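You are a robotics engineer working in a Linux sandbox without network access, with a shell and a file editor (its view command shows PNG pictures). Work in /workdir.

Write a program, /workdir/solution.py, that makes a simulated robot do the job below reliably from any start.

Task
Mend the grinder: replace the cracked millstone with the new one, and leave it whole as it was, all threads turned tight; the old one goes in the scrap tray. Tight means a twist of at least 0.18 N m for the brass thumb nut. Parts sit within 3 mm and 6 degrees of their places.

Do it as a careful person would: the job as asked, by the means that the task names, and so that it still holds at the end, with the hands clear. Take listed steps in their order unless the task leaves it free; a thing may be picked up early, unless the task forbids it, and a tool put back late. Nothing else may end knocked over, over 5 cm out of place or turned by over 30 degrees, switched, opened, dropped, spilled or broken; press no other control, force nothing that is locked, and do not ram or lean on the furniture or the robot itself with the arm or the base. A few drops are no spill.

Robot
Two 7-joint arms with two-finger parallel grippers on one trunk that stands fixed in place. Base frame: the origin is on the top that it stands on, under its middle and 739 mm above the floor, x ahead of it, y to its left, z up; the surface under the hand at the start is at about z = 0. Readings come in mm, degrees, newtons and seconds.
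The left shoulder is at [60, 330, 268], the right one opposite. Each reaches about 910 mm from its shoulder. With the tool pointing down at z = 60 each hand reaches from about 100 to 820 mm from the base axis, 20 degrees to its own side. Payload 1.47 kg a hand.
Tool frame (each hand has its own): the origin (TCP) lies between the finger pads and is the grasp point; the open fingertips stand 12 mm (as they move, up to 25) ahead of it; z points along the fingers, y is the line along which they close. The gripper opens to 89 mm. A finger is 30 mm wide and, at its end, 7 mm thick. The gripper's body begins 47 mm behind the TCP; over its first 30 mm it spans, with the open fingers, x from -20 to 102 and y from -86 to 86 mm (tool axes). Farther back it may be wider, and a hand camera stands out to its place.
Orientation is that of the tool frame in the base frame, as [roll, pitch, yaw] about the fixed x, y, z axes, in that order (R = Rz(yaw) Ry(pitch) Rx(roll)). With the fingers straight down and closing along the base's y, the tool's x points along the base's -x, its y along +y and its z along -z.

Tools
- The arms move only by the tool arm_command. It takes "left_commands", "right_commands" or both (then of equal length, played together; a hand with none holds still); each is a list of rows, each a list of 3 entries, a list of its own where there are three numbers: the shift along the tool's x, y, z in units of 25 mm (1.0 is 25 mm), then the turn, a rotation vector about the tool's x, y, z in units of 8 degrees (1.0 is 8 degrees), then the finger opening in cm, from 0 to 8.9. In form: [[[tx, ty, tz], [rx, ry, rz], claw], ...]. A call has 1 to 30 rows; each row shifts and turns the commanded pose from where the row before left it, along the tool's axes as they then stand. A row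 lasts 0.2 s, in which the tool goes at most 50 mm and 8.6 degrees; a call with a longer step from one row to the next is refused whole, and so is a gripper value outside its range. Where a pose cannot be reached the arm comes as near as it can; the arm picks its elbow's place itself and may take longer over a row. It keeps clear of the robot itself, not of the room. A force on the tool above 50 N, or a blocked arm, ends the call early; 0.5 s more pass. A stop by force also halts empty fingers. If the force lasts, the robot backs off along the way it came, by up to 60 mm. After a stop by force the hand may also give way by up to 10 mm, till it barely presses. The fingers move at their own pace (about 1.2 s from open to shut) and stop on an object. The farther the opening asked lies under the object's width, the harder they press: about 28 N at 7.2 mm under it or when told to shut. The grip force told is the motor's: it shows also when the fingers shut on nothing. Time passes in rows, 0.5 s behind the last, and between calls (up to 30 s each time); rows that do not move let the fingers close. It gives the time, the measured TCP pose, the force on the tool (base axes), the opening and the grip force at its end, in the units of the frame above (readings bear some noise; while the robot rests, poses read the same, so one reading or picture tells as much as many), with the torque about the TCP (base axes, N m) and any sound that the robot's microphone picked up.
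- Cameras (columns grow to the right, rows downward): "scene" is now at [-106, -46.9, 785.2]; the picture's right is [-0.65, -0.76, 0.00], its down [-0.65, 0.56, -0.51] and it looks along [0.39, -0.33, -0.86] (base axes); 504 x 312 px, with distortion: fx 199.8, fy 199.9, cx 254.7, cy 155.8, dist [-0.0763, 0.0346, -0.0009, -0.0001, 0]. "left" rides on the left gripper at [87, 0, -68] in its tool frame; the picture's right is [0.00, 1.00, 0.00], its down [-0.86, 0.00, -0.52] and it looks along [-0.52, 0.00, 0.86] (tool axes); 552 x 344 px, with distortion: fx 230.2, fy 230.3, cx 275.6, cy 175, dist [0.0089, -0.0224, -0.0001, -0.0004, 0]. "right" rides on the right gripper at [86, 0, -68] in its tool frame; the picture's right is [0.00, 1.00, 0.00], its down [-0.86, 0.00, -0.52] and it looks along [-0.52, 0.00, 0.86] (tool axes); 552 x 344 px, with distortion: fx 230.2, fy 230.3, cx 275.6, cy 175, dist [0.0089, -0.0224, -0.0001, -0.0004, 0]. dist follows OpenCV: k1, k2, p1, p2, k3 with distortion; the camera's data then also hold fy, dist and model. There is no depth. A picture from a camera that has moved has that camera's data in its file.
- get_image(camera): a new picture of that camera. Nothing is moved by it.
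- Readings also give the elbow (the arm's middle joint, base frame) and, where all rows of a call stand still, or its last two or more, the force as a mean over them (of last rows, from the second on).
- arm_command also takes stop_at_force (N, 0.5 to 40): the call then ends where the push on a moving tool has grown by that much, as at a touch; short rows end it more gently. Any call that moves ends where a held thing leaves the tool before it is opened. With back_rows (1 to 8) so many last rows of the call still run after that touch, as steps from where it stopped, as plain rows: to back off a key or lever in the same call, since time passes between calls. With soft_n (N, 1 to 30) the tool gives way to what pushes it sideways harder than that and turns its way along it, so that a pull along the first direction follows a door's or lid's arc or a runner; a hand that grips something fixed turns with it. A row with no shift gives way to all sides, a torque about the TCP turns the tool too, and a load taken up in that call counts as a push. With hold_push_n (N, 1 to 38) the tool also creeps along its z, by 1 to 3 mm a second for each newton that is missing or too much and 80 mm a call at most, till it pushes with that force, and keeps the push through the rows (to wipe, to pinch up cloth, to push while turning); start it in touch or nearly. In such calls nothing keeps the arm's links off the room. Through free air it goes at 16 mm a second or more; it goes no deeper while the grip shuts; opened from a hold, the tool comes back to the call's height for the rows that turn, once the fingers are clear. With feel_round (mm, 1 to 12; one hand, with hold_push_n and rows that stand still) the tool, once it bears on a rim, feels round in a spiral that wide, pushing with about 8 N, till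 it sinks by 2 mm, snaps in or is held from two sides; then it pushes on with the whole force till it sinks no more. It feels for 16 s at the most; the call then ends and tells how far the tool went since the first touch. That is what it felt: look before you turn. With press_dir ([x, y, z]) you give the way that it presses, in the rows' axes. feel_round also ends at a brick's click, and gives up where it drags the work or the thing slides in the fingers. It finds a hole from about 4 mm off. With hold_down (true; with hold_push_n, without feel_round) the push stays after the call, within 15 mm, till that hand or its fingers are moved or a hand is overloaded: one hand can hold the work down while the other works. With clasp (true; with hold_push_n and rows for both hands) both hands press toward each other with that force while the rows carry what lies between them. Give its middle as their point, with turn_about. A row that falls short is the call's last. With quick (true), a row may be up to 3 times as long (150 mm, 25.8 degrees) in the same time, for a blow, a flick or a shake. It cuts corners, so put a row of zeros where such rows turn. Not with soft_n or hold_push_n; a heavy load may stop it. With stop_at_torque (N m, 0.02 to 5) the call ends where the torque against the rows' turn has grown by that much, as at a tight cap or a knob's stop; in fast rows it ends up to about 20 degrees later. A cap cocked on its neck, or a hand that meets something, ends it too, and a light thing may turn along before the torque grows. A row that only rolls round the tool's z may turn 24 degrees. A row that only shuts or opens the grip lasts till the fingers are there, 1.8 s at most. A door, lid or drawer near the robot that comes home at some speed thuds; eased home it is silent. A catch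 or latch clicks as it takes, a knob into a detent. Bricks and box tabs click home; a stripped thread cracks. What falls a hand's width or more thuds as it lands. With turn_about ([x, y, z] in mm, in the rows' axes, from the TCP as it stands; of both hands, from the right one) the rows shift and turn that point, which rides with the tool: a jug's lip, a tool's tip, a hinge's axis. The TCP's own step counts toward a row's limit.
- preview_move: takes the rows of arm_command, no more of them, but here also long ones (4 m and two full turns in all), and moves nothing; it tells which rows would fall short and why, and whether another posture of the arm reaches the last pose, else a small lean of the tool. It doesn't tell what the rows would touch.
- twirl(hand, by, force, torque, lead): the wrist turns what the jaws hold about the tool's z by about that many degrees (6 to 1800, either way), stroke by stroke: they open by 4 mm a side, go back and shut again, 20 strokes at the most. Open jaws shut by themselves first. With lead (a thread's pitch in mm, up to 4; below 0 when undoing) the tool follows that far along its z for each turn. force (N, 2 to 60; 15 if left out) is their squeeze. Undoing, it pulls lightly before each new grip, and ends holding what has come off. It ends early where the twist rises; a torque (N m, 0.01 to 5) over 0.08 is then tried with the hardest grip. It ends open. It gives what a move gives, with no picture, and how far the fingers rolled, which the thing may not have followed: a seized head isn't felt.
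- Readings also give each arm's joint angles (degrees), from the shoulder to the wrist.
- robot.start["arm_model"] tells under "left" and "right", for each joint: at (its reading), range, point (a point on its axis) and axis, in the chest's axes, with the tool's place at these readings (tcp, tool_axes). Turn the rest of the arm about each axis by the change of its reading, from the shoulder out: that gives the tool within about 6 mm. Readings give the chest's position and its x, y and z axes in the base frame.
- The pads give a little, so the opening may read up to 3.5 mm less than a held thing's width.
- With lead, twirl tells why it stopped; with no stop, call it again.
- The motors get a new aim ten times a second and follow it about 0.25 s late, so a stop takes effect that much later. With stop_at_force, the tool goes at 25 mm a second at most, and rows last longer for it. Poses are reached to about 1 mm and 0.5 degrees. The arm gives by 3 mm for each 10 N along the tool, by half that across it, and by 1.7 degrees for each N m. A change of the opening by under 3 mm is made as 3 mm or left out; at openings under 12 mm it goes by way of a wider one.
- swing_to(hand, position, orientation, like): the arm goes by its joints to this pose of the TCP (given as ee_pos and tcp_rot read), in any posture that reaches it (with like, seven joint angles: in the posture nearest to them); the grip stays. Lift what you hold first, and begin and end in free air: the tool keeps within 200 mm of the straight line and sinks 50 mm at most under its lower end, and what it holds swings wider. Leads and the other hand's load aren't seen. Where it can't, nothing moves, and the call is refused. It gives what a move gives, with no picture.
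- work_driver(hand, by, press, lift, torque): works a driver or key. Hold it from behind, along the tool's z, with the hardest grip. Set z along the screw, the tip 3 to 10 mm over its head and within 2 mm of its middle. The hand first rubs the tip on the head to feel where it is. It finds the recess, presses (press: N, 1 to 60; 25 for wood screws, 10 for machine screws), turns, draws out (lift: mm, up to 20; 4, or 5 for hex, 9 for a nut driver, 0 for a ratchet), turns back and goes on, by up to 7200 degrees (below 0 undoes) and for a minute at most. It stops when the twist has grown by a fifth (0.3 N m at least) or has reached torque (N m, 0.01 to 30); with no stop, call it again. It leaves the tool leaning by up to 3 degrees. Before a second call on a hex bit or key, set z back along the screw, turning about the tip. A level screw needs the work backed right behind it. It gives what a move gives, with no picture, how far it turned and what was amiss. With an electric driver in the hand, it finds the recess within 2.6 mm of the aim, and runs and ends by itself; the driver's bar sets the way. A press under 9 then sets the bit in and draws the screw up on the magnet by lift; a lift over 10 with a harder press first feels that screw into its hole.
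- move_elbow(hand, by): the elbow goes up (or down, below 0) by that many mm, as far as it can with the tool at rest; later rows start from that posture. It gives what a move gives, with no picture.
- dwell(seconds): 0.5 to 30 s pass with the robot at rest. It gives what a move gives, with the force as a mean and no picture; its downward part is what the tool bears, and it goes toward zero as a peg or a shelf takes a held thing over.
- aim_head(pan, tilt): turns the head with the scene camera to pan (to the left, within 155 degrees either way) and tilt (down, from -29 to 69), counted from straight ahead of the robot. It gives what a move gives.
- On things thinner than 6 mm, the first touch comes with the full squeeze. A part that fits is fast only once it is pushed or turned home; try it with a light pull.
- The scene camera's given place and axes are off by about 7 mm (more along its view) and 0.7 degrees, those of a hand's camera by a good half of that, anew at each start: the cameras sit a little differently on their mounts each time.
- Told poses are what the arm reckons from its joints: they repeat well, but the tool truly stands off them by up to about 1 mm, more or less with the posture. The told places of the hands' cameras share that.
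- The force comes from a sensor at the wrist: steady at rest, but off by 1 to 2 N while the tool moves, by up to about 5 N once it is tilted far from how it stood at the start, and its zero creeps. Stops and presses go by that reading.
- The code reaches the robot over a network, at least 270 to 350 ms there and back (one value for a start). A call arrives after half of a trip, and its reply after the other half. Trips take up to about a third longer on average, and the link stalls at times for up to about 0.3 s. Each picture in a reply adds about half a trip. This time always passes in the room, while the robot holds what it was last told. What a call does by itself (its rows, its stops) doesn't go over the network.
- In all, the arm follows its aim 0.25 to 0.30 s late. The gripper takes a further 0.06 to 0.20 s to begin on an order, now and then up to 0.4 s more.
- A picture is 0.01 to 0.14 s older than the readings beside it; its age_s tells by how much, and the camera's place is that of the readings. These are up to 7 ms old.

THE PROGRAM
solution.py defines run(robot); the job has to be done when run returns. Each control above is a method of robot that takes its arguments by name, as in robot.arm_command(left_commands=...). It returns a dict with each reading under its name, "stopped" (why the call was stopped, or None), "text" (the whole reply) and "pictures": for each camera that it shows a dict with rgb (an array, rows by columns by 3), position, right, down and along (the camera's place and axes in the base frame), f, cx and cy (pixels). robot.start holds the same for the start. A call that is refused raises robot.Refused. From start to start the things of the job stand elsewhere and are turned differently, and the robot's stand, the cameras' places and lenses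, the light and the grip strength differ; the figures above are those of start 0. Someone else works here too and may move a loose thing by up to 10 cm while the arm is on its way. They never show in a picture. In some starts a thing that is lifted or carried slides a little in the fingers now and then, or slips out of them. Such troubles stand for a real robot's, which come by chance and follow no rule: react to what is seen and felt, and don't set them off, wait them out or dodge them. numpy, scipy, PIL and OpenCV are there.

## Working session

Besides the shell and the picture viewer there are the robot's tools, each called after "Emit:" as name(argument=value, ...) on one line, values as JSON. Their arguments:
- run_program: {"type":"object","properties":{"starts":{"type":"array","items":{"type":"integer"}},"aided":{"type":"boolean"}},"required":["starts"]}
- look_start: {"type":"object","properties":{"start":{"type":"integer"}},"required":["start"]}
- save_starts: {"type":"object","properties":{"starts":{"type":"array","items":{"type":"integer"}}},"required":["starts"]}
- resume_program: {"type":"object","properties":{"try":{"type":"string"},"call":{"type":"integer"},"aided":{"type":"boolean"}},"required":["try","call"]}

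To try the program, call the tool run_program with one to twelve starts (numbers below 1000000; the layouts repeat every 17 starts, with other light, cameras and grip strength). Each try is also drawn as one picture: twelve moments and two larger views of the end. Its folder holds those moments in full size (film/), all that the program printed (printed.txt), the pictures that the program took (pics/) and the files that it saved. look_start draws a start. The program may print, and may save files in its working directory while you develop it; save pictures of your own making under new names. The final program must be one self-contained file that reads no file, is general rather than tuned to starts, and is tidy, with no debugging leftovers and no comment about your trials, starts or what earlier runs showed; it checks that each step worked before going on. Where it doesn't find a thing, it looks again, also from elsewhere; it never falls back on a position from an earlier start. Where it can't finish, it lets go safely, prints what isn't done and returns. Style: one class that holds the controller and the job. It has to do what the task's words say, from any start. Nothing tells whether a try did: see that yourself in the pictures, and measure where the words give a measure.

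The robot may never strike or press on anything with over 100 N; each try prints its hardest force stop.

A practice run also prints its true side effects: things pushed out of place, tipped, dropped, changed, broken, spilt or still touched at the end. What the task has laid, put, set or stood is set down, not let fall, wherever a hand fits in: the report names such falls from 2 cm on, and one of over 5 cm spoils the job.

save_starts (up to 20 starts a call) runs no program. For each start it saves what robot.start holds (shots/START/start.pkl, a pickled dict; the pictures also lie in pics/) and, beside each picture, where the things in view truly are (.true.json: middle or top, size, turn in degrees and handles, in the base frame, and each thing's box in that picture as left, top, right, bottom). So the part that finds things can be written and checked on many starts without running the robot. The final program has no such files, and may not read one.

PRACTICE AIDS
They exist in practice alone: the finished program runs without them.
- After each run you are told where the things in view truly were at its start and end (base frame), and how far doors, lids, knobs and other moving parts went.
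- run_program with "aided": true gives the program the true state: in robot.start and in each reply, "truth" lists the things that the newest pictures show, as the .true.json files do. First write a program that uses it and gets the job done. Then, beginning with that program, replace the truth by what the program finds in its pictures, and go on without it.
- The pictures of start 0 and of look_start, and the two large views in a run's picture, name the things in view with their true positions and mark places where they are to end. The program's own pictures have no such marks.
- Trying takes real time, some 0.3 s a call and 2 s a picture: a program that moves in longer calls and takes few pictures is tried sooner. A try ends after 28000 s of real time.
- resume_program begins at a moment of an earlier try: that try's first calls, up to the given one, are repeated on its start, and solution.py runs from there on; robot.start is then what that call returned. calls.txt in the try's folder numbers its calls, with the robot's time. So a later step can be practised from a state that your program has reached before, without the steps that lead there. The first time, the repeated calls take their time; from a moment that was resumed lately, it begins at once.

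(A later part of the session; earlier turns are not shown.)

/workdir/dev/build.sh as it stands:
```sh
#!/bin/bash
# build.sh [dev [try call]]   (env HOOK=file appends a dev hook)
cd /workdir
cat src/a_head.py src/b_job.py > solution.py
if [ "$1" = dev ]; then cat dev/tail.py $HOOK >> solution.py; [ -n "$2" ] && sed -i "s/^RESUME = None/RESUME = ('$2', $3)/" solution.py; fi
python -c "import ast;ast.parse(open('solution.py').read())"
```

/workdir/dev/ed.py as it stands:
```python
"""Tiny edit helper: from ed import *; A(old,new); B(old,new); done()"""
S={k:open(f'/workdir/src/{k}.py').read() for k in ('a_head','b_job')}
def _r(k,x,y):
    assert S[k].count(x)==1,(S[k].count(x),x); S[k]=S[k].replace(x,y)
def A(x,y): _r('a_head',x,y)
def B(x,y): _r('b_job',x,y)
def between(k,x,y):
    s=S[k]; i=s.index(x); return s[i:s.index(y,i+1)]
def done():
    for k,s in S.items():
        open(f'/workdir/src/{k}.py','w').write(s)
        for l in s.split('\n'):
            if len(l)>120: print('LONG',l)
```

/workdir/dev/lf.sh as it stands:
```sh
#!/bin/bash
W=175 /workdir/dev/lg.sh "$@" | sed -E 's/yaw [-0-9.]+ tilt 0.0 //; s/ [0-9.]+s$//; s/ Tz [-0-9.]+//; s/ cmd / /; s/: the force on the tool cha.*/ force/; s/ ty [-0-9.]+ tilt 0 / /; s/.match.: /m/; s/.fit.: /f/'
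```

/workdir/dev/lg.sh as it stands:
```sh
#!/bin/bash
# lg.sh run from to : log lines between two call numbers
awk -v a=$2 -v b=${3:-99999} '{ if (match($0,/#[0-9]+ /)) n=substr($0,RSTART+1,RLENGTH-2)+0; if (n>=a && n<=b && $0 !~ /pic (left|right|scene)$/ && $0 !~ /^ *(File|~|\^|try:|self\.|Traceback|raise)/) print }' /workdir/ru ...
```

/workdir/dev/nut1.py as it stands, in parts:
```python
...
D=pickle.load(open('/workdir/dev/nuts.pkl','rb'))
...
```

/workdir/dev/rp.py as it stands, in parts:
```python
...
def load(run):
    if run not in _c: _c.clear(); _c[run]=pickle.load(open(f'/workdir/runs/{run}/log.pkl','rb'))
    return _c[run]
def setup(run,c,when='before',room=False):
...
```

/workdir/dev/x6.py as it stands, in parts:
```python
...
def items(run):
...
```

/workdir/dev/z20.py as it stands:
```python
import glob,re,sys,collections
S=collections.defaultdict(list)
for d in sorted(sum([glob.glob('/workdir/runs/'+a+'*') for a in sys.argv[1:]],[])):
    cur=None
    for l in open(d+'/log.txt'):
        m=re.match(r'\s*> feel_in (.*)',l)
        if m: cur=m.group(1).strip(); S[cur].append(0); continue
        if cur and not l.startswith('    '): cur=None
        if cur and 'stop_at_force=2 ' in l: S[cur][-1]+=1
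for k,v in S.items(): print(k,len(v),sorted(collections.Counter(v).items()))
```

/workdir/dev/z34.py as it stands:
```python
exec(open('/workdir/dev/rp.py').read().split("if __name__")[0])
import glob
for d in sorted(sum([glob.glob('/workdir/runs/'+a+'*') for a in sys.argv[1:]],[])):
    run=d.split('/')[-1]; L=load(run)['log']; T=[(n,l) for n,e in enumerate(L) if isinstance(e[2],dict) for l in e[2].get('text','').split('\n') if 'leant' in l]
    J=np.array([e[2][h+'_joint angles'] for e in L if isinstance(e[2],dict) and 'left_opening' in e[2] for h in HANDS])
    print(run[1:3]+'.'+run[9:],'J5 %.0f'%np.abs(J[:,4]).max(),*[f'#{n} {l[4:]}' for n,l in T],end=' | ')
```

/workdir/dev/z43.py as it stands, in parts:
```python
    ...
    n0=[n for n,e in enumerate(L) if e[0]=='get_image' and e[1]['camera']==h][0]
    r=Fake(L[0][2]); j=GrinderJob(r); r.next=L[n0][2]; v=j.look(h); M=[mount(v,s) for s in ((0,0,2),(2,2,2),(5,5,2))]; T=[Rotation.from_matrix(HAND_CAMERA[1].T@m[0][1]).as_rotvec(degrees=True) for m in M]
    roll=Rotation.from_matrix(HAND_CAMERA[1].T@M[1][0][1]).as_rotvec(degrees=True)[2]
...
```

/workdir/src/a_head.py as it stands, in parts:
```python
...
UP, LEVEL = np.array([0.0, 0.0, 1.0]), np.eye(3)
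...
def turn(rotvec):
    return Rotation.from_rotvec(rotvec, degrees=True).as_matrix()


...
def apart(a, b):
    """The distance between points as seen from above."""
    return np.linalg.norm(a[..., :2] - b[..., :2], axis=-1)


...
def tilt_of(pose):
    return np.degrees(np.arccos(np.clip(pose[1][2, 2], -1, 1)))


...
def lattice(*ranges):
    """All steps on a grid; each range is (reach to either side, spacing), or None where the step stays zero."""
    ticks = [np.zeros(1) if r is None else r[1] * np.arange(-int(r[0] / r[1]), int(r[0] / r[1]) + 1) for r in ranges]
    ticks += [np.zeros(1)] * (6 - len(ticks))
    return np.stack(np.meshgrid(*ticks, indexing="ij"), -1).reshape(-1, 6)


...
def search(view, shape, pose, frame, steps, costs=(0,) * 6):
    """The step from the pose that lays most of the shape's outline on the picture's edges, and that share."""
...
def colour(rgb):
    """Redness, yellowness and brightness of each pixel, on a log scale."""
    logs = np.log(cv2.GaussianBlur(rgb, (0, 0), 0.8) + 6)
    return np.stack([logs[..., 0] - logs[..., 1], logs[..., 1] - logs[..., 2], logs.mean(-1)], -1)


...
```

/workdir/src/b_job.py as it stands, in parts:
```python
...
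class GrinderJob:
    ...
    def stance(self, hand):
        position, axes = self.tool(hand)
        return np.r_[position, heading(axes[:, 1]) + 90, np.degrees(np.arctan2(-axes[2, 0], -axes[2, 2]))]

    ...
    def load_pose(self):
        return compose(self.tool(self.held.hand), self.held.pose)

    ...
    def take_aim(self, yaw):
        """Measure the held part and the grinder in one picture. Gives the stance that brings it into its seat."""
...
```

```bash
cd /workdir && export OMP_NUM_THREADS=1 OPENBLAS_NUM_THREADS=1; sed -i -e 's/((0,0,2),(2,2,2),(5,5,2))/((2,0,2),(2,1,2),(2,2,2))/' -e '/^runs=sorted/d' dev/z43.py; cat >> dev/z43.py <<'E'
A=np.array([x[4:] for x in rows]); print('all rms',np.sqrt((A**2).mean(0)).tolist(),'max',abs(A).max(0).round(1).tolist())
E
python dev/z43.py 038 039
```

```text
new millstone  | mean [-0.33  0.1 ] sd [1.18 0.53] | mean [-0.27  0.13] sd [1.18 0.53] | mean [-0.2  0.1] sd [1.19 0.53]
runner stone   | mean [-0.78 -0.04] sd [1.13 0.57] | mean [-0.7  -0.04] sd [1.07 0.57] | mean [-0.65 -0.04] sd [1.04 0.57]
cover          | mean [-0.25  0.08] sd [0.75 0.5 ] | mean [-0.29  0.09] sd [0.77 0.51] | mean [-0.26  0.07] sd [0.78 0.49]
hopper         | mean [-0.22 -0.02] sd [1.11 0.5 ] | mean [-0.22 -0.01] sd [1.16 0.5 ] | mean [-0.15 -0.  ] sd [1.13 0.51]
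crank          | mean [0.18 0.01] sd [0.89 0.82] | mean [0.22 0.06] sd [0.85 0.75] | mean [0.32 0.13] sd [0.82 0.73]
nut            | mean [-0.39  0.12] sd [1.36 0.53] | mean [-0.34  0.15] sd [1.36 0.53] | mean [-0.26  0.19] sd [1.36 0.54]
angles mean [[-0.10309787011566163, 1.54562104794334e-07, 0.016043973803312985], [-0.12225370863890982, 0.05075757381411894, 0.0004199413075124288], [-0.13854681656168746, 0.0992911379243914, -0.01665004379880573]] sd [[0.27, 0.0, 0.32], [0.27, 0.19, 0.3], [0.27, 0.33, 0.29]]
all rms [[1.1692349581381662, 0.5879618150558181], [1.154768808761624, 0.5773354775247205], [1.1330111978120456, 0.5748884833256002]] max [[4.3, 1.9], [4.2, 1.6], [4.2, 1.5]]
```

Emit:
run_program(starts=[690,681,682,683,684,510,517,522,524,514], aided=true)

```text
start 690: the program ran to its end; ended at 812 s after 327 calls; force stops 0; side effects: none; picture: runs/052_start690/film.png
truly, at the start (base frame, mm): new millstone middle [247.0, -355.0, 9.0], turned -19.0 degrees; grey runner stone middle [237.0, -159.0, 112.0], turned -45.0 degrees; stone cover middle [237.0, -159.0, 116.0], turned -45.0 degrees; grinder hopper middle [237.0, -159.0, 163.0], turned -45.0 degrees; grinder crank middle [263.0, -186.0, 219.0], turned -45.0 degrees; brass thumb nut middle [237.0, -159.0, 219.0], turned -45.0 degrees; scrap top [535.0, -384.0, 4.0], turned -43.0 degrees
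truly, at the end (base frame, mm): new millstone middle [238.0, -158.0, 94.0], turned 35.0 degrees; stone cover middle [238.0, -159.0, 116.0], turned 42.0 degrees; grinder hopper middle [239.0, -158.0, 163.0], turned -44.0 degrees; grinder crank middle [264.0, -185.0, 219.0], turned -45.0 degrees; brass thumb nut middle [237.0, -159.0, 219.0], turned 52.0 degrees; cracked millstone middle [535.0, -384.0, 13.0], turned -139.0 degrees; scrap top [535.0, -384.0, 4.0], turned -43.0 degrees
calls 328 time 812.1 cpu 30 tight True

start 681: the program ran to its end; ended at 917 s after 381 calls; force stops 0; side effects: none; picture: runs/052_start681/film.png
truly, at the start (base frame, mm): new millstone middle [279.0, -9.0, 9.0], turned -13.0 degrees; grey runner stone middle [205.0, 120.0, 112.0], turned -90.0 degrees; stone cover middle [205.0, 120.0, 116.0], turned -90.0 degrees; grinder hopper middle [205.0, 120.0, 163.0], turned -90.0 degrees; grinder crank middle [205.0, 82.0, 219.0], turned -90.0 degrees; brass thumb nut middle [205.0, 120.0, 219.0], turned -90.0 degrees; scrap top [186.0, -175.0, 4.0], turned -106.0 degrees; grinder base middle [205.0, 120.0, 109.0], turned -90.0 degrees; grinder leaflet middle [545.0, -140.0, 133.0], turned -102.0 degrees
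truly, at the end (base frame, mm): grey runner stone middle [207.0, 120.0, 112.0], turned -49.0 degrees; stone cover middle [206.0, 120.0, 116.0], turned -41.0 degrees; grinder hopper middle [207.0, 120.0, 163.0], turned -55.0 degrees; grinder crank middle [206.0, 83.0, 219.0], turned -90.0 degrees; brass thumb nut middle [206.0, 120.0, 219.0], turned -19.0 degrees; cracked millstone middle [185.0, -174.0, 13.0], turned -119.0 degrees; scrap top [186.0, -175.0, 4.0], turned -106.0 degrees
Trying again, as the left hand touched something on its way down.
Trying again, as the hopper isn't where it was.
Trying again, as the hopper doesn't go into its seat.
calls 382 time 917.3 cpu 38 tight True #220 left hand touched something on its way down|#228 hopper?|#265 hopper doesn't go into its seat

start 682: the program ran to its end; ended at 845 s after 341 calls; force stops 0; side effects: none; picture: runs/052_start682/film.png
truly, at the start (base frame, mm): new millstone middle [276.0, -345.0, 9.0], turned -131.0 degrees; grey runner stone middle [166.0, -159.0, 112.0], turned -45.0 degrees; stone cover middle [166.0, -159.0, 116.0], turned -45.0 degrees; grinder hopper middle [166.0, -159.0, 163.0], turned -45.0 degrees; grinder crank middle [193.0, -186.0, 219.0], turned -45.0 degrees; brass thumb nut middle [166.0, -159.0, 219.0], turned -45.0 degrees; scrap top [357.0, -482.0, 4.0], turned -43.0 degrees; scrap tray middle [357.0, -482.0, 11.0], turned -43.0 degrees
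truly, at the end (base frame, mm): new millstone middle [166.0, -158.0, 94.0], turned -82.0 degrees; stone cover middle [166.0, -158.0, 116.0], turned 43.0 degrees; grinder hopper middle [166.0, -158.0, 163.0], turned -117.0 degrees; grinder crank middle [192.0, -184.0, 219.0], turned -45.0 degrees; brass thumb nut middle [165.0, -158.0, 219.0], turned 50.0 degrees; cracked millstone middle [356.0, -481.0, 13.0], turned -133.0 degrees; scrap top [357.0, -482.0, 4.0], turned -43.0 degrees
Trying again, as the hopper isn't where it was.
calls 342 time 844.9 cpu 34 tight True #216 hopper?

start 683: the program ran to its end; ended at 839 s after 335 calls; force stops 0; side effects: none; picture: runs/052_start683/film.png
truly, at the start (base frame, mm): new millstone middle [375.0, -282.0, 9.0], turned -149.0 degrees; stone cover middle [201.0, -194.0, 116.0], turned -45.0 degrees; grinder hopper middle [201.0, -194.0, 163.0], turned -45.0 degrees; grinder crank middle [228.0, -221.0, 219.0], turned -45.0 degrees; brass thumb nut middle [201.0, -194.0, 219.0], turned -45.0 degrees; scrap top [254.0, -442.0, 4.0], turned 174.0 degrees; grinder leaflet middle [525.0, -161.0, 133.0], turned -44.0 degrees; scrap tray middle [254.0, -442.0, 11.0], turned 174.0 degrees
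truly, at the end (base frame, mm): new millstone middle [202.0, -193.0, 94.0], turned -34.0 degrees; stone cover middle [202.0, -193.0, 116.0], turned -49.0 degrees; grinder hopper middle [203.0, -192.0, 163.0], turned -49.0 degrees; grinder crank middle [228.0, -221.0, 219.0], turned -45.0 degrees; brass thumb nut middle [202.0, -194.0, 219.0], turned 35.0 degrees; cracked millstone middle [257.0, -442.0, 13.0], turned -89.0 degrees; scrap top [254.0, -442.0, 4.0], turned 174.0 degrees
calls 336 time 838.8 cpu 32 tight True

start 684: the program ran to its end; ended at 846 s after 359 calls; force stops 0; side effects: none; picture: runs/052_start684/film.png
truly, at the start (base frame, mm): new millstone middle [424.0, -214.0, 9.0], turned 140.0 degrees; grey runner stone middle [201.0, -124.0, 112.0], turned -45.0 degrees; stone cover middle [201.0, -124.0, 116.0], turned -45.0 degrees; grinder hopper middle [201.0, -124.0, 163.0], turned -45.0 degrees; grinder crank middle [228.0, -150.0, 219.0], turned -45.0 degrees; brass thumb nut middle [201.0, -124.0, 219.0], turned -45.0 degrees; scrap top [302.0, -368.0, 4.0], turned -38.0 degrees; grinder base middle [201.0, -124.0, 109.0], turned -45.0 degrees
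truly, at the end (base frame, mm): new millstone middle [202.0, -122.0, 94.0], turned -135.0 degrees; stone cover middle [201.0, -123.0, 116.0], turned -42.0 degrees; grinder hopper middle [201.0, -122.0, 163.0], turned -64.0 degrees; grinder crank middle [228.0, -150.0, 219.0], turned -45.0 degrees; brass thumb nut middle [201.0, -123.0, 219.0], turned 65.0 degrees; cracked millstone middle [302.0, -367.0, 13.0], turned -112.0 degrees; scrap top [302.0, -368.0, 4.0], turned -38.0 degrees
Trying again, as the hopper isn't where it was.
Trying again, as the hopper doesn't go into its seat.
calls 360 time 846.3 cpu 35 tight True #217 hopper?|#255 hopper doesn't go into its seat

start 510: the program ran to its end; ended at 799 s after 325 calls; force stops 0; side effects: none; picture: runs/052_start510/film.png
truly, at the start (base frame, mm): new millstone middle [309.0, -299.0, 9.0], turned 163.0 degrees; grey runner stone middle [201.0, -194.0, 112.0], turned -45.0 degrees; stone cover middle [201.0, -194.0, 116.0], turned -45.0 degrees; grinder hopper middle [201.0, -194.0, 163.0], turned -45.0 degrees; grinder crank middle [228.0, -221.0, 219.0], turned -45.0 degrees; brass thumb nut middle [201.0, -194.0, 219.0], turned -45.0 degrees; scrap top [393.0, -468.0, 4.0], turned 135.0 degrees; scrap tray middle [393.0, -468.0, 11.0], turned 135.0 degrees; grinder base middle [201.0, -194.0, 109.0], turned -45.0 degrees; grinder leaflet middle [614.0, -279.0, 133.0], turned -48.0 degrees
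truly, at the end (base frame, mm): new millstone middle [202.0, -193.0, 94.0], turned -143.0 degrees; stone cover middle [202.0, -194.0, 116.0], turned -41.0 degrees; grinder hopper middle [202.0, -194.0, 163.0], turned -45.0 degrees; grinder crank middle [228.0, -220.0, 219.0], turned -45.0 degrees; brass thumb nut middle [202.0, -194.0, 219.0], turned 53.0 degrees; cracked millstone middle [394.0, -467.0, 13.0], turned -109.0 degrees; scrap top [393.0, -468.0, 4.0], turned 135.0 degrees
calls 326 time 799.3 cpu 30 tight True

start 517: the program ran to its end; ended at 844 s after 336 calls; force stops 0; side effects: none; picture: runs/052_start517/film.png
truly, at the start (base frame, mm): new millstone middle [195.0, -338.0, 9.0], turned -61.0 degrees; grey runner stone middle [166.0, -159.0, 112.0], turned -45.0 degrees; stone cover middle [166.0, -159.0, 116.0], turned -45.0 degrees; grinder hopper middle [166.0, -159.0, 163.0], turned -45.0 degrees; grinder crank middle [193.0, -186.0, 219.0], turned -45.0 degrees; brass thumb nut middle [166.0, -159.0, 219.0], turned -45.0 degrees; scrap top [326.0, -490.0, 4.0], turned -29.0 degrees; grinder leaflet middle [507.0, -252.0, 133.0], turned -40.0 degrees; scrap tray middle [326.0, -490.0, 11.0], turned -29.0 degrees
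truly, at the end (base frame, mm): new millstone middle [167.0, -158.0, 94.0], turned 88.0 degrees; stone cover middle [166.0, -159.0, 116.0], turned -49.0 degrees; grinder hopper middle [167.0, -159.0, 163.0], turned -44.0 degrees; grinder crank middle [193.0, -185.0, 219.0], turned -45.0 degrees; brass thumb nut middle [166.0, -159.0, 219.0], turned 67.0 degrees; cracked millstone middle [326.0, -491.0, 13.0], turned -133.0 degrees; scrap top [326.0, -490.0, 4.0], turned -29.0 degrees
Trying again, as the new millstone isn't where it was.
calls 337 time 843.4 cpu 34 tight True #169 new?

start 522: the program ran to its end; ended at 834 s after 335 calls; force stops 0; side effects: none; picture: runs/052_start522/film.png
truly, at the start (base frame, mm): new millstone middle [147.0, 29.0, 9.0], turned 1.0 degrees; stone cover middle [155.0, 170.0, 116.0], turned -90.0 degrees; grinder hopper middle [155.0, 170.0, 163.0], turned -90.0 degrees; grinder crank middle [155.0, 132.0, 219.0], turned -90.0 degrees; brass thumb nut middle [155.0, 170.0, 219.0], turned -90.0 degrees; scrap top [8.0, -147.0, 4.0], turned -108.0 degrees; grinder leaflet middle [515.0, -77.0, 133.0], turned -91.0 degrees
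truly, at the end (base frame, mm): grey runner stone middle [157.0, 170.0, 112.0], turned -81.0 degrees; stone cover middle [157.0, 170.0, 116.0], turned -72.0 degrees; grinder hopper middle [157.0, 170.0, 163.0], turned -59.0 degrees; grinder crank middle [155.0, 133.0, 219.0], turned -91.0 degrees; brass thumb nut middle [156.0, 170.0, 219.0], turned 15.0 degrees; cracked millstone middle [6.0, -147.0, 13.0], turned -51.0 degrees; scrap top [8.0, -147.0, 4.0], turned -108.0 degrees
Trying again, as the tray has been moved.
calls 336 time 833.5 cpu 31 tight True #162 tray has been moved

start 524: the program ran to its end; ended at 801 s after 324 calls; force stops 0; side effects: none; picture: runs/052_start524/film.png
truly, at the start (base frame, mm): new millstone middle [343.0, -182.0, 9.0], turned 113.0 degrees; grey runner stone middle [201.0, -124.0, 112.0], turned -45.0 degrees; stone cover middle [201.0, -124.0, 116.0], turned -45.0 degrees; grinder hopper middle [201.0, -124.0, 163.0], turned -45.0 degrees; grinder crank middle [228.0, -150.0, 219.0], turned -45.0 degrees; brass thumb nut middle [201.0, -124.0, 219.0], turned -45.0 degrees; scrap top [422.0, -416.0, 4.0], turned -21.0 degrees; scrap tray middle [422.0, -416.0, 11.0], turned -21.0 degrees; grinder leaflet middle [551.0, -96.0, 133.0], turned -57.0 degrees; grinder base middle [201.0, -124.0, 109.0], turned -45.0 degrees
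truly, at the end (base frame, mm): new millstone middle [201.0, -123.0, 94.0], turned -151.0 degrees; stone cover middle [201.0, -124.0, 116.0], turned -47.0 degrees; grinder hopper middle [201.0, -124.0, 163.0], turned -35.0 degrees; grinder crank middle [228.0, -150.0, 219.0], turned -45.0 degrees; brass thumb nut middle [201.0, -124.0, 219.0], turned 63.0 degrees; cracked millstone middle [422.0, -417.0, 13.0], turned -114.0 degrees; scrap top [422.0, -416.0, 4.0], turned -21.0 degrees
calls 325 time 801.1 cpu 30 tight True

start 514: the program ran to its end; ended at 920 s after 368 calls; force stops 0; side effects: none; picture: runs/052_start514/film.png
truly, at the start (base frame, mm): new millstone middle [424.0, -214.0, 9.0], turned 140.0 degrees; grey runner stone middle [201.0, -124.0, 112.0], turned -45.0 degrees; stone cover middle [201.0, -124.0, 116.0], turned -45.0 degrees; grinder hopper middle [201.0, -124.0, 163.0], turned -45.0 degrees; grinder crank middle [228.0, -150.0, 219.0], turned -45.0 degrees; brass thumb nut middle [201.0, -124.0, 219.0], turned -45.0 degrees; scrap top [302.0, -368.0, 4.0], turned -38.0 degrees; grinder leaflet middle [623.0, -106.0, 133.0], turned -51.0 degrees; grinder base middle [201.0, -124.0, 109.0], turned -45.0 degrees
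truly, at the end (base frame, mm): new millstone middle [203.0, -123.0, 94.0], turned -121.0 degrees; stone cover middle [202.0, -123.0, 116.0], turned -35.0 degrees; grinder hopper middle [202.0, -123.0, 163.0], turned -46.0 degrees; grinder crank middle [228.0, -150.0, 219.0], turned -45.0 degrees; brass thumb nut middle [202.0, -123.0, 219.0], turned 62.0 degrees; cracked millstone middle [300.0, -369.0, 13.0], turned -71.0 degrees; scrap top [302.0, -368.0, 4.0], turned -38.0 degrees
Trying again, as the nut slipped out of the fingers.
Trying again, as the cover isn't where it was.
calls 369 time 919.6 cpu 37 tight True #89 nut slipped out of fingers|#227 cover?
```

```bash
cd /workdir && export OMP_NUM_THREADS=1 OPENBLAS_NUM_THREADS=1; python dev/z34.py 052; echo; python dev/z20.py 052; dev/lf.sh 052_start684 226 266 | cut -c1-165
```

```text
52.510 J5 27 | 52.514 J5 38 | 52.517 J5 46 | 52.522 J5 48 | 52.524 J5 55 | 52.681 J5 32 | 52.682 J5 52 | 52.683 J5 51 | 52.684 J5 43 | 52.690 J5 36 | 
new millstone 10 [(1, 3), (2, 7)]
runner stone 10 [(1, 6), (2, 4)]
cover 10 [(1, 6), (2, 4)]
hopper 12 [(1, 3), (2, 4), (3, 1), (4, 1), (5, 1), (12, 2)]
crank 10 [(1, 10)]
nut 10 [(1, 10)]
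 #226 549s r n=1 [381.5 65.7 59.8] [120. 38. -0.3] F [0.3 -0.3 0.1] op 58.0 
 #227 552s r n=14 saf=12 [381.3 65.4 129.1] [119.9 38.3 -0.1] F [0.5 -0.3 -1.2] op 58.0 
> put_on hopper
 #228 557s r n=17 [202.2 -123.3 291.4] [55.9 37.8 -0. ] F [0.5 -0.4 -1.4] op 58.0 
 = locate_load hopper at [201.7 -123.3 231.5] yaw 55.9 tilt 0.6 ERR [0.3 0.7 -0.5] {'s': 0.88, 'f': 0.75} off [36.2 0.2 47.3] lean 38.2
 = locate_base base at [201.4 -122.4 0. ] ERR [1.5 0.5 0. ] {'s': 0.68, 'f': 0.62}
 = locate_top cover at [201.2 -122. 85. ] ERR [0.4 1.2 0. ] {'s': 0.79, 'f': 0.73}
 #230 560s r n=11 saf=4.0 [201.7 -121.8 244.9] [55.9 37.9 -0. ] F [0.1 -0.1 -1.5] op 58.0 
 = locate_load hopper at [201.4 -122. 185. ] yaw 55.9 tilt 0.6 ERR [-0.5 0.6 0. ] {'s': 0.88, 'f': 0.76} off [36.2 0.2 47.3] lean 38.2
 = locate_base base at [202. -121.7 -0.7] ERR [2.5 0.5 -0.7] {'s': 0.66, 'f': 0.68}
 = locate_top cover at [201.8 -121.5 84.3] ERR [1.1 1.1 -0.7] {'s': 0.62, 'f': 0.72}
 > feel_in hopper
 #232 565s r n=28 saf=2 [202.3 -120.7 207. ] [56. 38.3 0.1] F [0.5 -0.4 -0.2] op 58.0 STOP row 14  force
 #233 566s r n=1 saf=12 [202.5 -120.3 209.8] [56. 38.3 0.1] F [0.1 -0.4 -1.4] op 58.0 
 #234 568s r n=21 saf=2 [202. -121.5 206.7] [56. 38.3 0.1] F [0.4 -0.2 -0.4] op 58.0 STOP row 8 : force
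 #235 570s r n=1 saf=12 [201.7 -122. 210. ] [55.9 38.5 -0.4] F [0.4 -0.3 -1.4] op 58.0 
 #236 572s r n=21 saf=2 [203.4 -119.5 206.7] [56. 38.4 0.1] F [0.5 -0.1 -0.2] op 58.0 STOP row 8 : force
 #237 573s r n=1 saf=12 [203.3 -119.6 210.2] [56. 38.4 0.1] F [0.4 -0.3 -1.7] op 58.0 
 #238 576s r n=21 saf=2 [201.2 -122.1 206.7] [56. 37.9 0. ] F [0.4 -0.3 -0.5] op 58.0 STOP row 8 : force
 #239 576s r n=1 saf=12 [200.8 -122.6 209.9] [55.9 37.9 0. ] F [0.4 -0.5 -1.6] op 58.0 
 #240 579s r n=21 saf=2 [202.1 -119.5 206.7] [56.5 38.4 0.1] F [0.3 -0.5 -0.1] op 58.0 STOP row 8 : force
 #241 580s r n=1 saf=12 [201.6 -119.7 209.6] [56.5 38.4 0.1] F [0.3 -0.2 -1.7] op 58.0 
 #242 583s r n=21 saf=2 [203.4 -120.8 206.9] [56. 38.4 0.1] F [0.2 -0.3 -0.5] op 58.0 STOP row 9 : force
 #243 584s r n=1 saf=12 [203.5 -120.2 210.2] [55.9 38.4 0.1] F [0.4 -0.2 -1.4] op 58.0 
 #244 586s r n=21 saf=2 [201. -121.1 206.5] [55.9 38. -0.5] F [0.3 -0.3 -0.5] op 58.0 STOP row 8 : force
 #245 587s r n=1 saf=12 [200.9 -121.4 209.8] [55.9 37.9 -0. ] F [0.3 -0.4 -1.4] op 58.0 
 #246 590s r n=21 saf=2 [202.8 -122.4 206.6] [56. 38.4 0.1] F [0.3 -0.4 -0.1] op 58.0 STOP row 8 : force
 #247 591s r n=1 saf=12 [202.5 -122.7 209.7] [56. 38.3 0.1] F [0.3 -0.3 -1.5] op 58.0 
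 #248 593s r n=21 saf=2 [200.8 -123.4 206.7] [56. 38.4 0.1] F [0.4 -0.6 -0.3] op 58.0 STOP row 8 : force
 #249 594s r n=1 saf=12 [200.8 -123.3 210.1] [56. 38.4 0.1] F [0.3 -0.2 -0.7] op 58.0 
 #250 596s r n=21 saf=2 [203.6 -117.8 206.9] [55.8 38. -0.1] F [0.4 -0.2 -0.1] op 58.0 STOP row 8 : force
 #251 598s r n=1 saf=12 [203.3 -118.3 210.3] [55.9 37.9 -0. ] F [0.4 -0.1 -1.3] op 58.0 
 #252 600s r n=21 saf=2 [205.6 -119.2 206.6] [55.9 38.5 0.1] F [0.4 -0.4 -0.5] op 58.0 STOP row 8 : force
 #253 601s r n=1 saf=12 [205.6 -118.5 210.3] [55.9 38.4 0.1] F [0.4 -0.5 -1.6] op 58.0 
 #254 603s r n=21 saf=2 [200.8 -120.2 206.6] [55.9 38.5 0.1] F [0.3 -0.4 -0.2] op 58.0 STOP row 7 : force
 #255 604s r n=1 saf=12 [200.7 -120.3 209.9] [56. 38.5 -0.3] F [0.6 -0.5 -1.1] op 58.0 
 !! feel_in LookupError("the hopper doesn't go into its seat") 
> back_off hopper
 #256 608s r n=17 saf=12 [200.5 -120.2 292.6] [55.9 38.3 0.1] F [0.3 -0.6 -1.7] op 58.0 
> put_on hopper
 #257 610s r n=3 [202.6 -121.3 292.6] [55.9 38.3 0.1] F [0.2 -0.7 -1.5] op 58.0 
 = locate_load hopper at [202.1 -121.8 232.3] yaw 55.8 tilt 0.7 ERR [0.3 0.2 -0.7] {'s': 0.88, 'f': 0.78} off [36.6 0.2 47.2] lean 38.3
 = locate_base base at [201.7 -122.1 0.4] ERR [2. 0.5 0.4] {'s': 0.64, 'f': 0.65}
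 = locate_top cover at [201.4 -121.8 85.4] ERR [0.7 1.2 0.4] {'s': 0.77, 'f': 0.77}
 #259 614s r n=11 saf=4.0 [202. -121.2 245.2] [55.9 38. 0. ] F [0.2 -0.5 -1.5] op 58.0 
 = locate_load hopper at [201.5 -121.5 185.1] ERR [-0. 0.8 -0.9] {'s': 0.87, 'f': 0.83} off [36.6 0.2 47.3] lean 38.3
 = locate_base base at [201.3 -123.2 0.4] ERR [0.8 0.2 0.4] {'s': 0.63, 'f': 0.69}
 = locate_top cover at [201. -123. 85.4] ERR [-0.6 0.8 0.4] {'s': 0.63, 'f': 0.69}
 > feel_in hopper
 #261 620s r n=27 saf=2 [201.2 -122. 194.7] [55.9 38.4 0.1] F [0.4 -0.4 0.5] op 58.0 STOP row 25  force
 #262 622s r n=1 [201.2 -122.1 194.7] [55.9 38.4 0.1] F [0.2 -0.4 -0.2] op 72.4 
 #263 625s r n=10 saf=12 [201.2 -122.6 239.4] [55.9 38.4 0.1] F [0.3 -0.6 -0.4] op 78.4 
 = locate_base base at [199.1 -125. -1.3] ERR [-1.9 1.1 -1.3] {'s': 0.68, 'f': 0.68}
 = locate_top hopper at [200.2 -123. 133.7] ERR [-0.4 0.7 -1.3] {'s': 0.93, 'f': 0.85}
 #265 628s r n=11 saf=12 [201.7 -122.7 291.9] [55.9 38.4 -0.4] F [-0.1 -0.6 -0.4] op 78.0 
> pick crank 
 > choose_grip crank 
 = grip right [189.6 99.4 26.9 103.7 0. ] 40 21
 > choose_grip crank 
 = grip right [189.6 99.4 26.9 103.7 0. ] 40 21
 #266 632s r n=12 [188.6 99.8 96.9] [103.8 -0. -0. ] F [-0.5 -0.3 0.1] op 41.2 
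```

```bash
cd /workdir && export OMP_NUM_THREADS=1 OPENBLAS_NUM_THREADS=1; python dev/z20.py 038 039; cat > dev/z45.py <<'E'
# probes of one part: offset of each probe from the aim (ahead, aside), final one last
exec(open('/workdir/dev/rp.py').read().split("if __name__")[0])
import glob
name=sys.argv[1]; out=[]
for d in sorted(sum([glob.glob('/workdir/runs/'+a+'*') for a in sys.argv[2:]],[])):
    run=d.split('/')[-1]; D=load(run); L,C=D['log'],D['ctx']; h=C[-1]['after']['worker']
    for i,c in enumerate(C):
        if c['fn']=='locate_load' and c['what']==name and C[i+1]['fn']=='locate_base' and C[i+1]['call']==c['call']:
            n=c['call']+1
            if L[n][0]!='arm_command' or L[n][1].get('stop_at_force')!=2: continue
            j,v,r=setup(run,c); aim=j.take_aim(j.stance(h)[3]); Y=turn(aim[3]*UP); P=[]
            while L[n][0]=='arm_command' and np.abs(np.array(L[n][1][h+'_commands'][0][0])).sum()>0:
                j.state.update(L[n][2])
                if L[n][1].get('stop_at_force')==2: P.append((j.stance(h)-aim)[:3]@Y)
                n+=1
            out.append((run,np.array(P)))
            print(run[1:3],run[9:],'tilt %.1f'%tilt_of(j.load_pose()),*['%.1f,%.1f%s'%(p[0],p[1],'*' if p[2]<3 else '' if p[2]>10 else '(%.0f)'%p[2]) for p in P])
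pickle.dump(out,open('/workdir/dev/z45.pkl','wb'))
E
python dev/z45.py hopper 038 039 052
```

```text
new millstone 24 [(1, 10), (2, 12), (4, 1), (9, 1)]
runner stone 24 [(1, 13), (2, 10), (4, 1)]
cover 24 [(1, 17), (2, 4), (3, 1), (4, 1), (5, 1)]
hopper 26 [(1, 9), (2, 9), (4, 3), (5, 2), (9, 1), (12, 2)]
crank 24 [(1, 17), (2, 4), (4, 1), (11, 1), (12, 1)]
nut 28 [(1, 28)]
38 306 tilt 0.0 -0.0,-0.4 0.5,0.2 -1.1,-0.1 1.1,-0.4 0.2,0.9 -2.1,0.4 2.9,-0.2 2.2,1.1 -0.6,-1.3*
38 307 tilt 0.9 -0.2,0.0*
38 308 tilt 0.0 0.5,-0.2 -0.9,-0.4*
38 309 tilt 0.0 -1.0,0.5*
38 310 tilt 0.0 0.5,0.5*
38 311 tilt 0.8 -0.1,-0.0 0.3,-0.2 -1.9,-0.0 2.3,-0.1 1.3,0.9 -0.5,1.1 -0.9,-0.6 0.8,-1.5 -1.9,1.0 1.6,-0.3 -2.6,-1.7 -0.9,-1.4
38 311 tilt 1.2 -0.3,-0.6 0.5,0.8 -0.8,-0.3 1.6,0.1 -1.4,0.4*
38 315 tilt 0.0 -0.1,0.1 0.8,-0.1 -1.3,-0.2 1.7,0.2*
38 318 tilt 0.0 -0.2,0.6 1.4,-0.4*
38 319 tilt 0.7 0.0,-0.2 -1.4,-0.0*
38 320 tilt 0.7 0.8,-0.2 -1.4,-0.2 -0.5,0.2 1.7,0.9*
38 321 tilt 0.6 0.6,-0.1 -1.2,-0.0*
38 322 tilt 0.2 -0.3,0.3*
39 327 tilt 0.3 0.2,0.4 -1.2,-0.6*
39 329 tilt 1.1 -0.4,-0.1*
39 330 tilt 0.0 -0.8,0.2*
39 331 tilt 0.0 0.0,-0.2 1.8,-0.5 -1.1,0.6 0.7,0.7 -0.9,-0.9 -2.2,-0.1 0.8,-0.9 1.9,0.6 -0.6,1.4 2.5,-0.5 -2.8,0.9 0.8,-0.2
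39 331 tilt 0.0 0.1,0.3 -0.2,0.2 1.5,0.0 -1.4,-0.7 0.7,-1.3*
39 333 tilt 0.0 -0.5,-1.1 0.3,0.7 -1.1,0.4 0.6,-0.6*
39 334 tilt 0.9 0.6,-1.0 -0.9,0.2*
39 335 tilt 0.0 -0.0,-0.0*
39 346 tilt 0.7 0.7,0.3 -0.6,0.0*
39 347 tilt 0.0 0.1,0.4 -1.3,-0.6*
39 348 tilt 0.0 -0.0,-0.1*
39 350 tilt 1.2 0.0,-0.0 -0.7,0.4*
39 351 tilt 0.0 -0.4,-0.4*
52 510 tilt 0.0 0.1,-0.0 -0.5,-0.2*
52 514 tilt 0.0 -0.2,-0.8 0.2,0.9 1.9,0.0 -1.1,-0.0 0.5,-0.2*
52 517 tilt 1.2 0.4,-0.2*
52 522 tilt 0.0 1.0,-0.1 -0.5,-0.3*
52 524 tilt 0.0 0.6,-0.2 -0.2,0.2*
52 681 tilt 0.0 0.1,-0.1 -0.7,-0.1 1.4,-0.0 -1.5,-0.1 0.3,1.1 0.3,-1.6 3.1,0.6 -2.8,0.1 -1.0,1.4 1.8,-1.1 0.7,1.5 -1.3,-1.4
52 681 tilt 0.0 0.3,0.3 -0.8,-0.7 1.3,0.4 -1.5,-0.1*
52 682 tilt 0.0 -0.1,0.2 1.6,-0.4 -1.6,-0.5*
52 683 tilt 0.7 0.4,0.3*
52 684 tilt 0.6 0.2,0.1 -0.7,-0.1 1.8,-0.2 -1.6,0.2 1.1,0.9 0.7,-0.9 -0.9,0.9 -1.0,-1.3 -2.9,-0.2 3.3,0.6 3.3,-1.8 -0.3,1.6
52 684 tilt 0.0 0.4,0.5*
52 690 tilt 0.0 0.0,-0.1 -1.2,0.4*
```

```bash
cd /workdir && export OMP_NUM_THREADS=1 OPENBLAS_NUM_THREADS=1; cat > dev/z46.py <<'E'
exec(open('/workdir/src/a_head.py').read())
rng=np.random.default_rng(0); off=lattice((3,0.2),(3,0.2))[:,:3]
def sim(play,sig,R,sd,N=400):
    out=[]
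    for _ in range(N):
        t=np.r_[rng.normal([-0.3,0],sd),0]; odds=(1+np.square(off/[1.6,1,1]).sum(1))**-2.5
        for k in range(1,14):
            p=off[ndimage.gaussian_filter(odds.reshape(31,31),sig).argmax()]+np.r_[rng.normal(0,0.35,2),0]
            if apart(p+np.r_[rng.normal(0,0.15,2),0],t)<R: break
            odds*=1-0.9*np.exp(-0.5*(apart(off,p)/play)**4)
        out.append(k)
    out=np.array(out); return f'{out.mean():.1f}/{(out>12).mean():.2f}'
for play,sig in((1,3),(0.8,3),(0.7,3),(0.6,3),(0.5,3),(0.6,2)):
    print(play,sig,*[sim(play,sig,R,sd) for R,sd in((0.55,(0.8,0.4)),(0.7,(0.9,0.4)),(1.0,(1.1,0.4)),(1.0,(1.5,0.6)))])
E
python dev/z46.py; dev/lf.sh 052_start681 214 232 | cut -c1-165 | grep -v "n=1 "
```

```text
1 3 6.2/0.34 3.7/0.12 2.2/0.01 3.6/0.04
0.8 3 5.7/0.23 3.9/0.07 2.4/0.01 4.2/0.09
0.7 3 5.3/0.20 3.7/0.05 2.7/0.01 4.3/0.11
0.6 3 4.7/0.12 3.6/0.03 2.7/0.04 4.2/0.11
0.5 3 4.5/0.10 3.8/0.06 2.8/0.03 4.7/0.15
0.6 2 4.8/0.12 3.4/0.04 2.8/0.03 4.5/0.12
 #215 545s l n=10 saf=12 [204.3 119.7 179.4] [-10.6 38. 0.1] F [-0.3 -1.1 0.4] op 88.8 
 = locate_base base at [204.7 119.5 0.5] ERR [-0.2 -0.6 0.5] {'s': 0.72, 'f': 0.66}
 = locate_top cover at [205. 120. 85.5] ERR [0. -0. 0.5] {'s': 0.82, 'f': 0.82}
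 #217 551s l n=21 saf=12 [205.7 120.1 283.1] [-10.6 38. 0.1] F [-0.1 -0.5 0.5] op 88.8 
> pick hopper 
 > choose_grip hopper 
 = grip left [310. 278.9 58.9 20. 38. ] 40 21
 > choose_grip hopper 
 = grip left [310. 278.9 58.9 20. 38. ] 40 21
 #218 554s l n=9 [310.7 278.9 127.9] [19.6 38.1 -0. ] F [-0.1 -0.7 0.5] op 77.9 
 = locate hopper at [309.6 278.9 0. ] ERR [-0.4 0. 0. ] {'s': 0.92, 'f': 0.92}
 #220 558s l n=15 saf=4.0 [312.1 278.2 78.1] [20. 38. -0.1] F [0.4 -0.9 1.4] op 77.9 STOP row 13 : force
 !! pick LookupError('the left hand touched something on its way down') 
> back_off 
 #222 560s l n=4 saf=12 [311.1 278.4 95.7] [20.1 38. 0. ] F [0.1 -0.5 0.4] op 77.9 
> regain 
 > seek crank 
 #223 564s l n=11 [413.5 243. 270.1] [20.1 -19. 0.2] F [-0.1 -0.4 0. ] op 88.8 
 = find crank at [430. 250. 0.] ERR [-0.4 0.7 -0. ] {'s': 0.87}
> regain 
 > seek nut 
 #225 569s l n=5 [352.1 153.6 269.3] [20.2 -19. 0. ] F [0. -0.5 -0.4] op 88.8 
 = find nut at [369. 160. 0.] ERR [-1.3 -0.6 0. ] {'s': 0.94}
> pick hopper 
 > choose_grip hopper 
 = grip left [309.6 278.9 58.9 350. 38. ] 34 21
 > choose_grip hopper 
 = grip left [309.6 278.9 58.9 350. 38. ] 34 21
 #227 574s l n=13 [311.6 279.2 129.1] [-10.4 38. -0.1] F [-0.2 -0.8 0.3] op 77.5 
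 !! locate LookupError("the hopper isn't where it was") {'s': 0.21, 'f': 0.19}
> back_off 
> regain 
 > seek hopper 
 #230 579s l n=11 [292.5 285.6 269.1] [-20. -19. 0.1] F [-0.3 -0.6 -0.2] op 88.8 
 = find hopper at [281. 344. 0.] ERR [-2. 2.5 0. ] {'s': 0.89}
> pick hopper 
 > choose_grip hopper 
 = grip left [281. 344. 58.9 0. 38. ] 40 22
 > choose_grip hopper 
 = grip left [281. 344. 58.9 0. 38. ] 40 22
 #232 585s l n=11 [281.9 345.1 128.9] [0.2 38.2 0.1] F [0. -0.9 0.8] op 77.9 
```

```bash
cd /workdir && export OMP_NUM_THREADS=1 OPENBLAS_NUM_THREADS=1; PYTHONPATH=dev python - <<'E'
from ed import *
B('''            odds *= 1 - 0.9 * np.exp(-0.5 * apart(offsets, missed) ** 4)
''','''            odds *= 1 - 0.9 * np.exp(-0.5 * (apart(offsets, missed) / PLAY.get(name, 1.0)) ** 4)
''')
A('''SPINDLE_TOP = 218
''','''# How far off its middle a part still goes into its seat, where that is less than a millimetre.
PLAY = {"hopper": 0.6}
SPINDLE_TOP = 218
''')
done()
E
cat > dev/z47.py <<'E'
exec(open('/workdir/src/a_head.py').read())
import glob,re
np.set_printoptions(precision=2,suppress=True,linewidth=200)
seen={}
for d in sorted(glob.glob('/workdir/runs/0[345]*')):
    if glob.glob(d+'/pics/006_scene.png'): seen[re.search(r'(\d+)$',d).group(1)]=d
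for cam,n in (('left',4),('right',5),('scene',6)):
    R=[]
    for k,d in seen.items():
        try: c=colour(cv2.imread(f'{d}/pics/{n:03d}_{cam}.png')[...,::-1].astype(np.float32))
        except TypeError: continue
        m=(c[...,0]>0.25)&(abs(c[...,1]-0.2)<0.27); R.append((*np.median(c[m],0),m.mean(),int(k)))
    R=np.array(R); print(cam,len(R),'mean',R[:,:4].mean(0),'sd',R[:,:4].std(0),'min',R[:,:4].min(0),'max',R[:,:4].max(0))
E
python dev/z47.py
```

```text
left 113 mean [0.37 0.25 4.11 0.36] sd [0.04 0.05 0.16 0.06] min [0.28 0.13 3.78 0.27] max [0.46 0.43 4.49 0.49]
right 113 mean [0.38 0.25 4.17 0.32] sd [0.04 0.05 0.17 0.04] min [0.28 0.15 3.77 0.23] max [0.46 0.37 4.56 0.44]
scene 113 mean [0.38 0.25 4.18 0.28] sd [0.04 0.05 0.17 0.05] min [0.29 0.12 3.63 0.17] max [0.46 0.37 4.63 0.41]
```

```bash
cd /workdir && export OMP_NUM_THREADS=1 OPENBLAS_NUM_THREADS=1; cat > dev/z48.py <<'E'
exec(open('/workdir/dev/z47.py').read().split("for cam,n")[0])
R=[]
for cam,n in (('left',4),('right',5),('scene',6)):
    for k,d in seen.items():
        try: c=colour(cv2.imread(f'{d}/pics/{n:03d}_{cam}.png')[...,::-1].astype(np.float32))
        except TypeError: continue
        a=(c[...,0]>0.25)&(abs(c[...,1]-0.2)<0.27); b=(c[...,0]>0.21)&(abs(c[...,1]-0.25)<0.27)
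        R.append((*(np.median(c[b],0)-np.median(c[a],0)),b.mean()-a.mean(),np.median(c[a],0)[0],int(k)))
R=np.array(R); np.set_printoptions(precision=3); print(abs(R[:,:4]).max(0)); print(R[np.argsort(-abs(R[:,0]))[:4]]); print(R[np.argsort(-R[:,3])[:3]])
E
python dev/z48.py
```

```text
[0.007 0.007 0.024 0.094]
[[ -0.007   0.003  -0.013   0.062   0.31  441.   ]
 [ -0.005  -0.003   0.005   0.045   0.284 415.   ]
 [ -0.004  -0.002   0.003   0.031   0.339 522.   ]
 [ -0.004  -0.002   0.003   0.032   0.336 322.   ]]
[[  0.      0.007  -0.024   0.094   0.457 606.   ]
 [ -0.007   0.003  -0.013   0.062   0.31  441.   ]
 [ -0.005  -0.003   0.005   0.045   0.284 415.   ]]
```

```bash
cd /workdir && export OMP_NUM_THREADS=1 OPENBLAS_NUM_THREADS=1; PYTHONPATH=dev python - <<'E'
from ed import *
B('(colours[..., 0] > 0.25) & (np.abs(colours[..., 1] - 0.2) < 0.27)','(colours[..., 0] > 0.21) & (np.abs(colours[..., 1] - 0.25) < 0.27)')
done()
E
dev/build.sh; mkdir -p bak/v3h && cp src/*.py solution.py bak/v3h/; md5sum solution.py; awk 'length>120' solution.py | wc -l; diff bak/v3g/solution.py solution.py
```

```text
b5a4d505c501ee02b170c44af13d6117  solution.py
0
50a51,52
> # How far off its middle a part still goes into its seat, where that is less than a millimetre.
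> PLAY = {"hopper": 0.6}
1010c1012
<             reddish = (colours[..., 0] > 0.25) & (np.abs(colours[..., 1] - 0.2) < 0.27)
---
>             reddish = (colours[..., 0] > 0.21) & (np.abs(colours[..., 1] - 0.25) < 0.27)
1021c1023
<             if view.opening > 85 and self.mounts[camera][1] < 0.8:
---
>             if view.opening > 85 and self.mounts[camera][1] < 0.9:
1032c1034
<         for steps in (lattice((14, 2), (8, 0.5), (14, 2)), lattice((2, 0.5), (1, 0.25), (2, 0.5))):
---
>         for steps in (lattice((20, 2), (18, 0.75), (24, 2)), lattice((2, 0.5), (1, 0.25), (2, 0.5))):
1034c1036
<         pose, support = fit(view, shape, pose, frame, (20, 20, 20, 0, 0, 0))
---
>         pose, support = fit(view, shape, pose, frame, (20, 20, 20, 2, 2, 2))
1592c1594
<             odds *= 1 - 0.9 * np.exp(-0.5 * apart(offsets, missed) ** 4)
---
>             odds *= 1 - 0.9 * np.exp(-0.5 * (apart(offsets, missed) / PLAY.get(name, 1.0)) ** 4)
```

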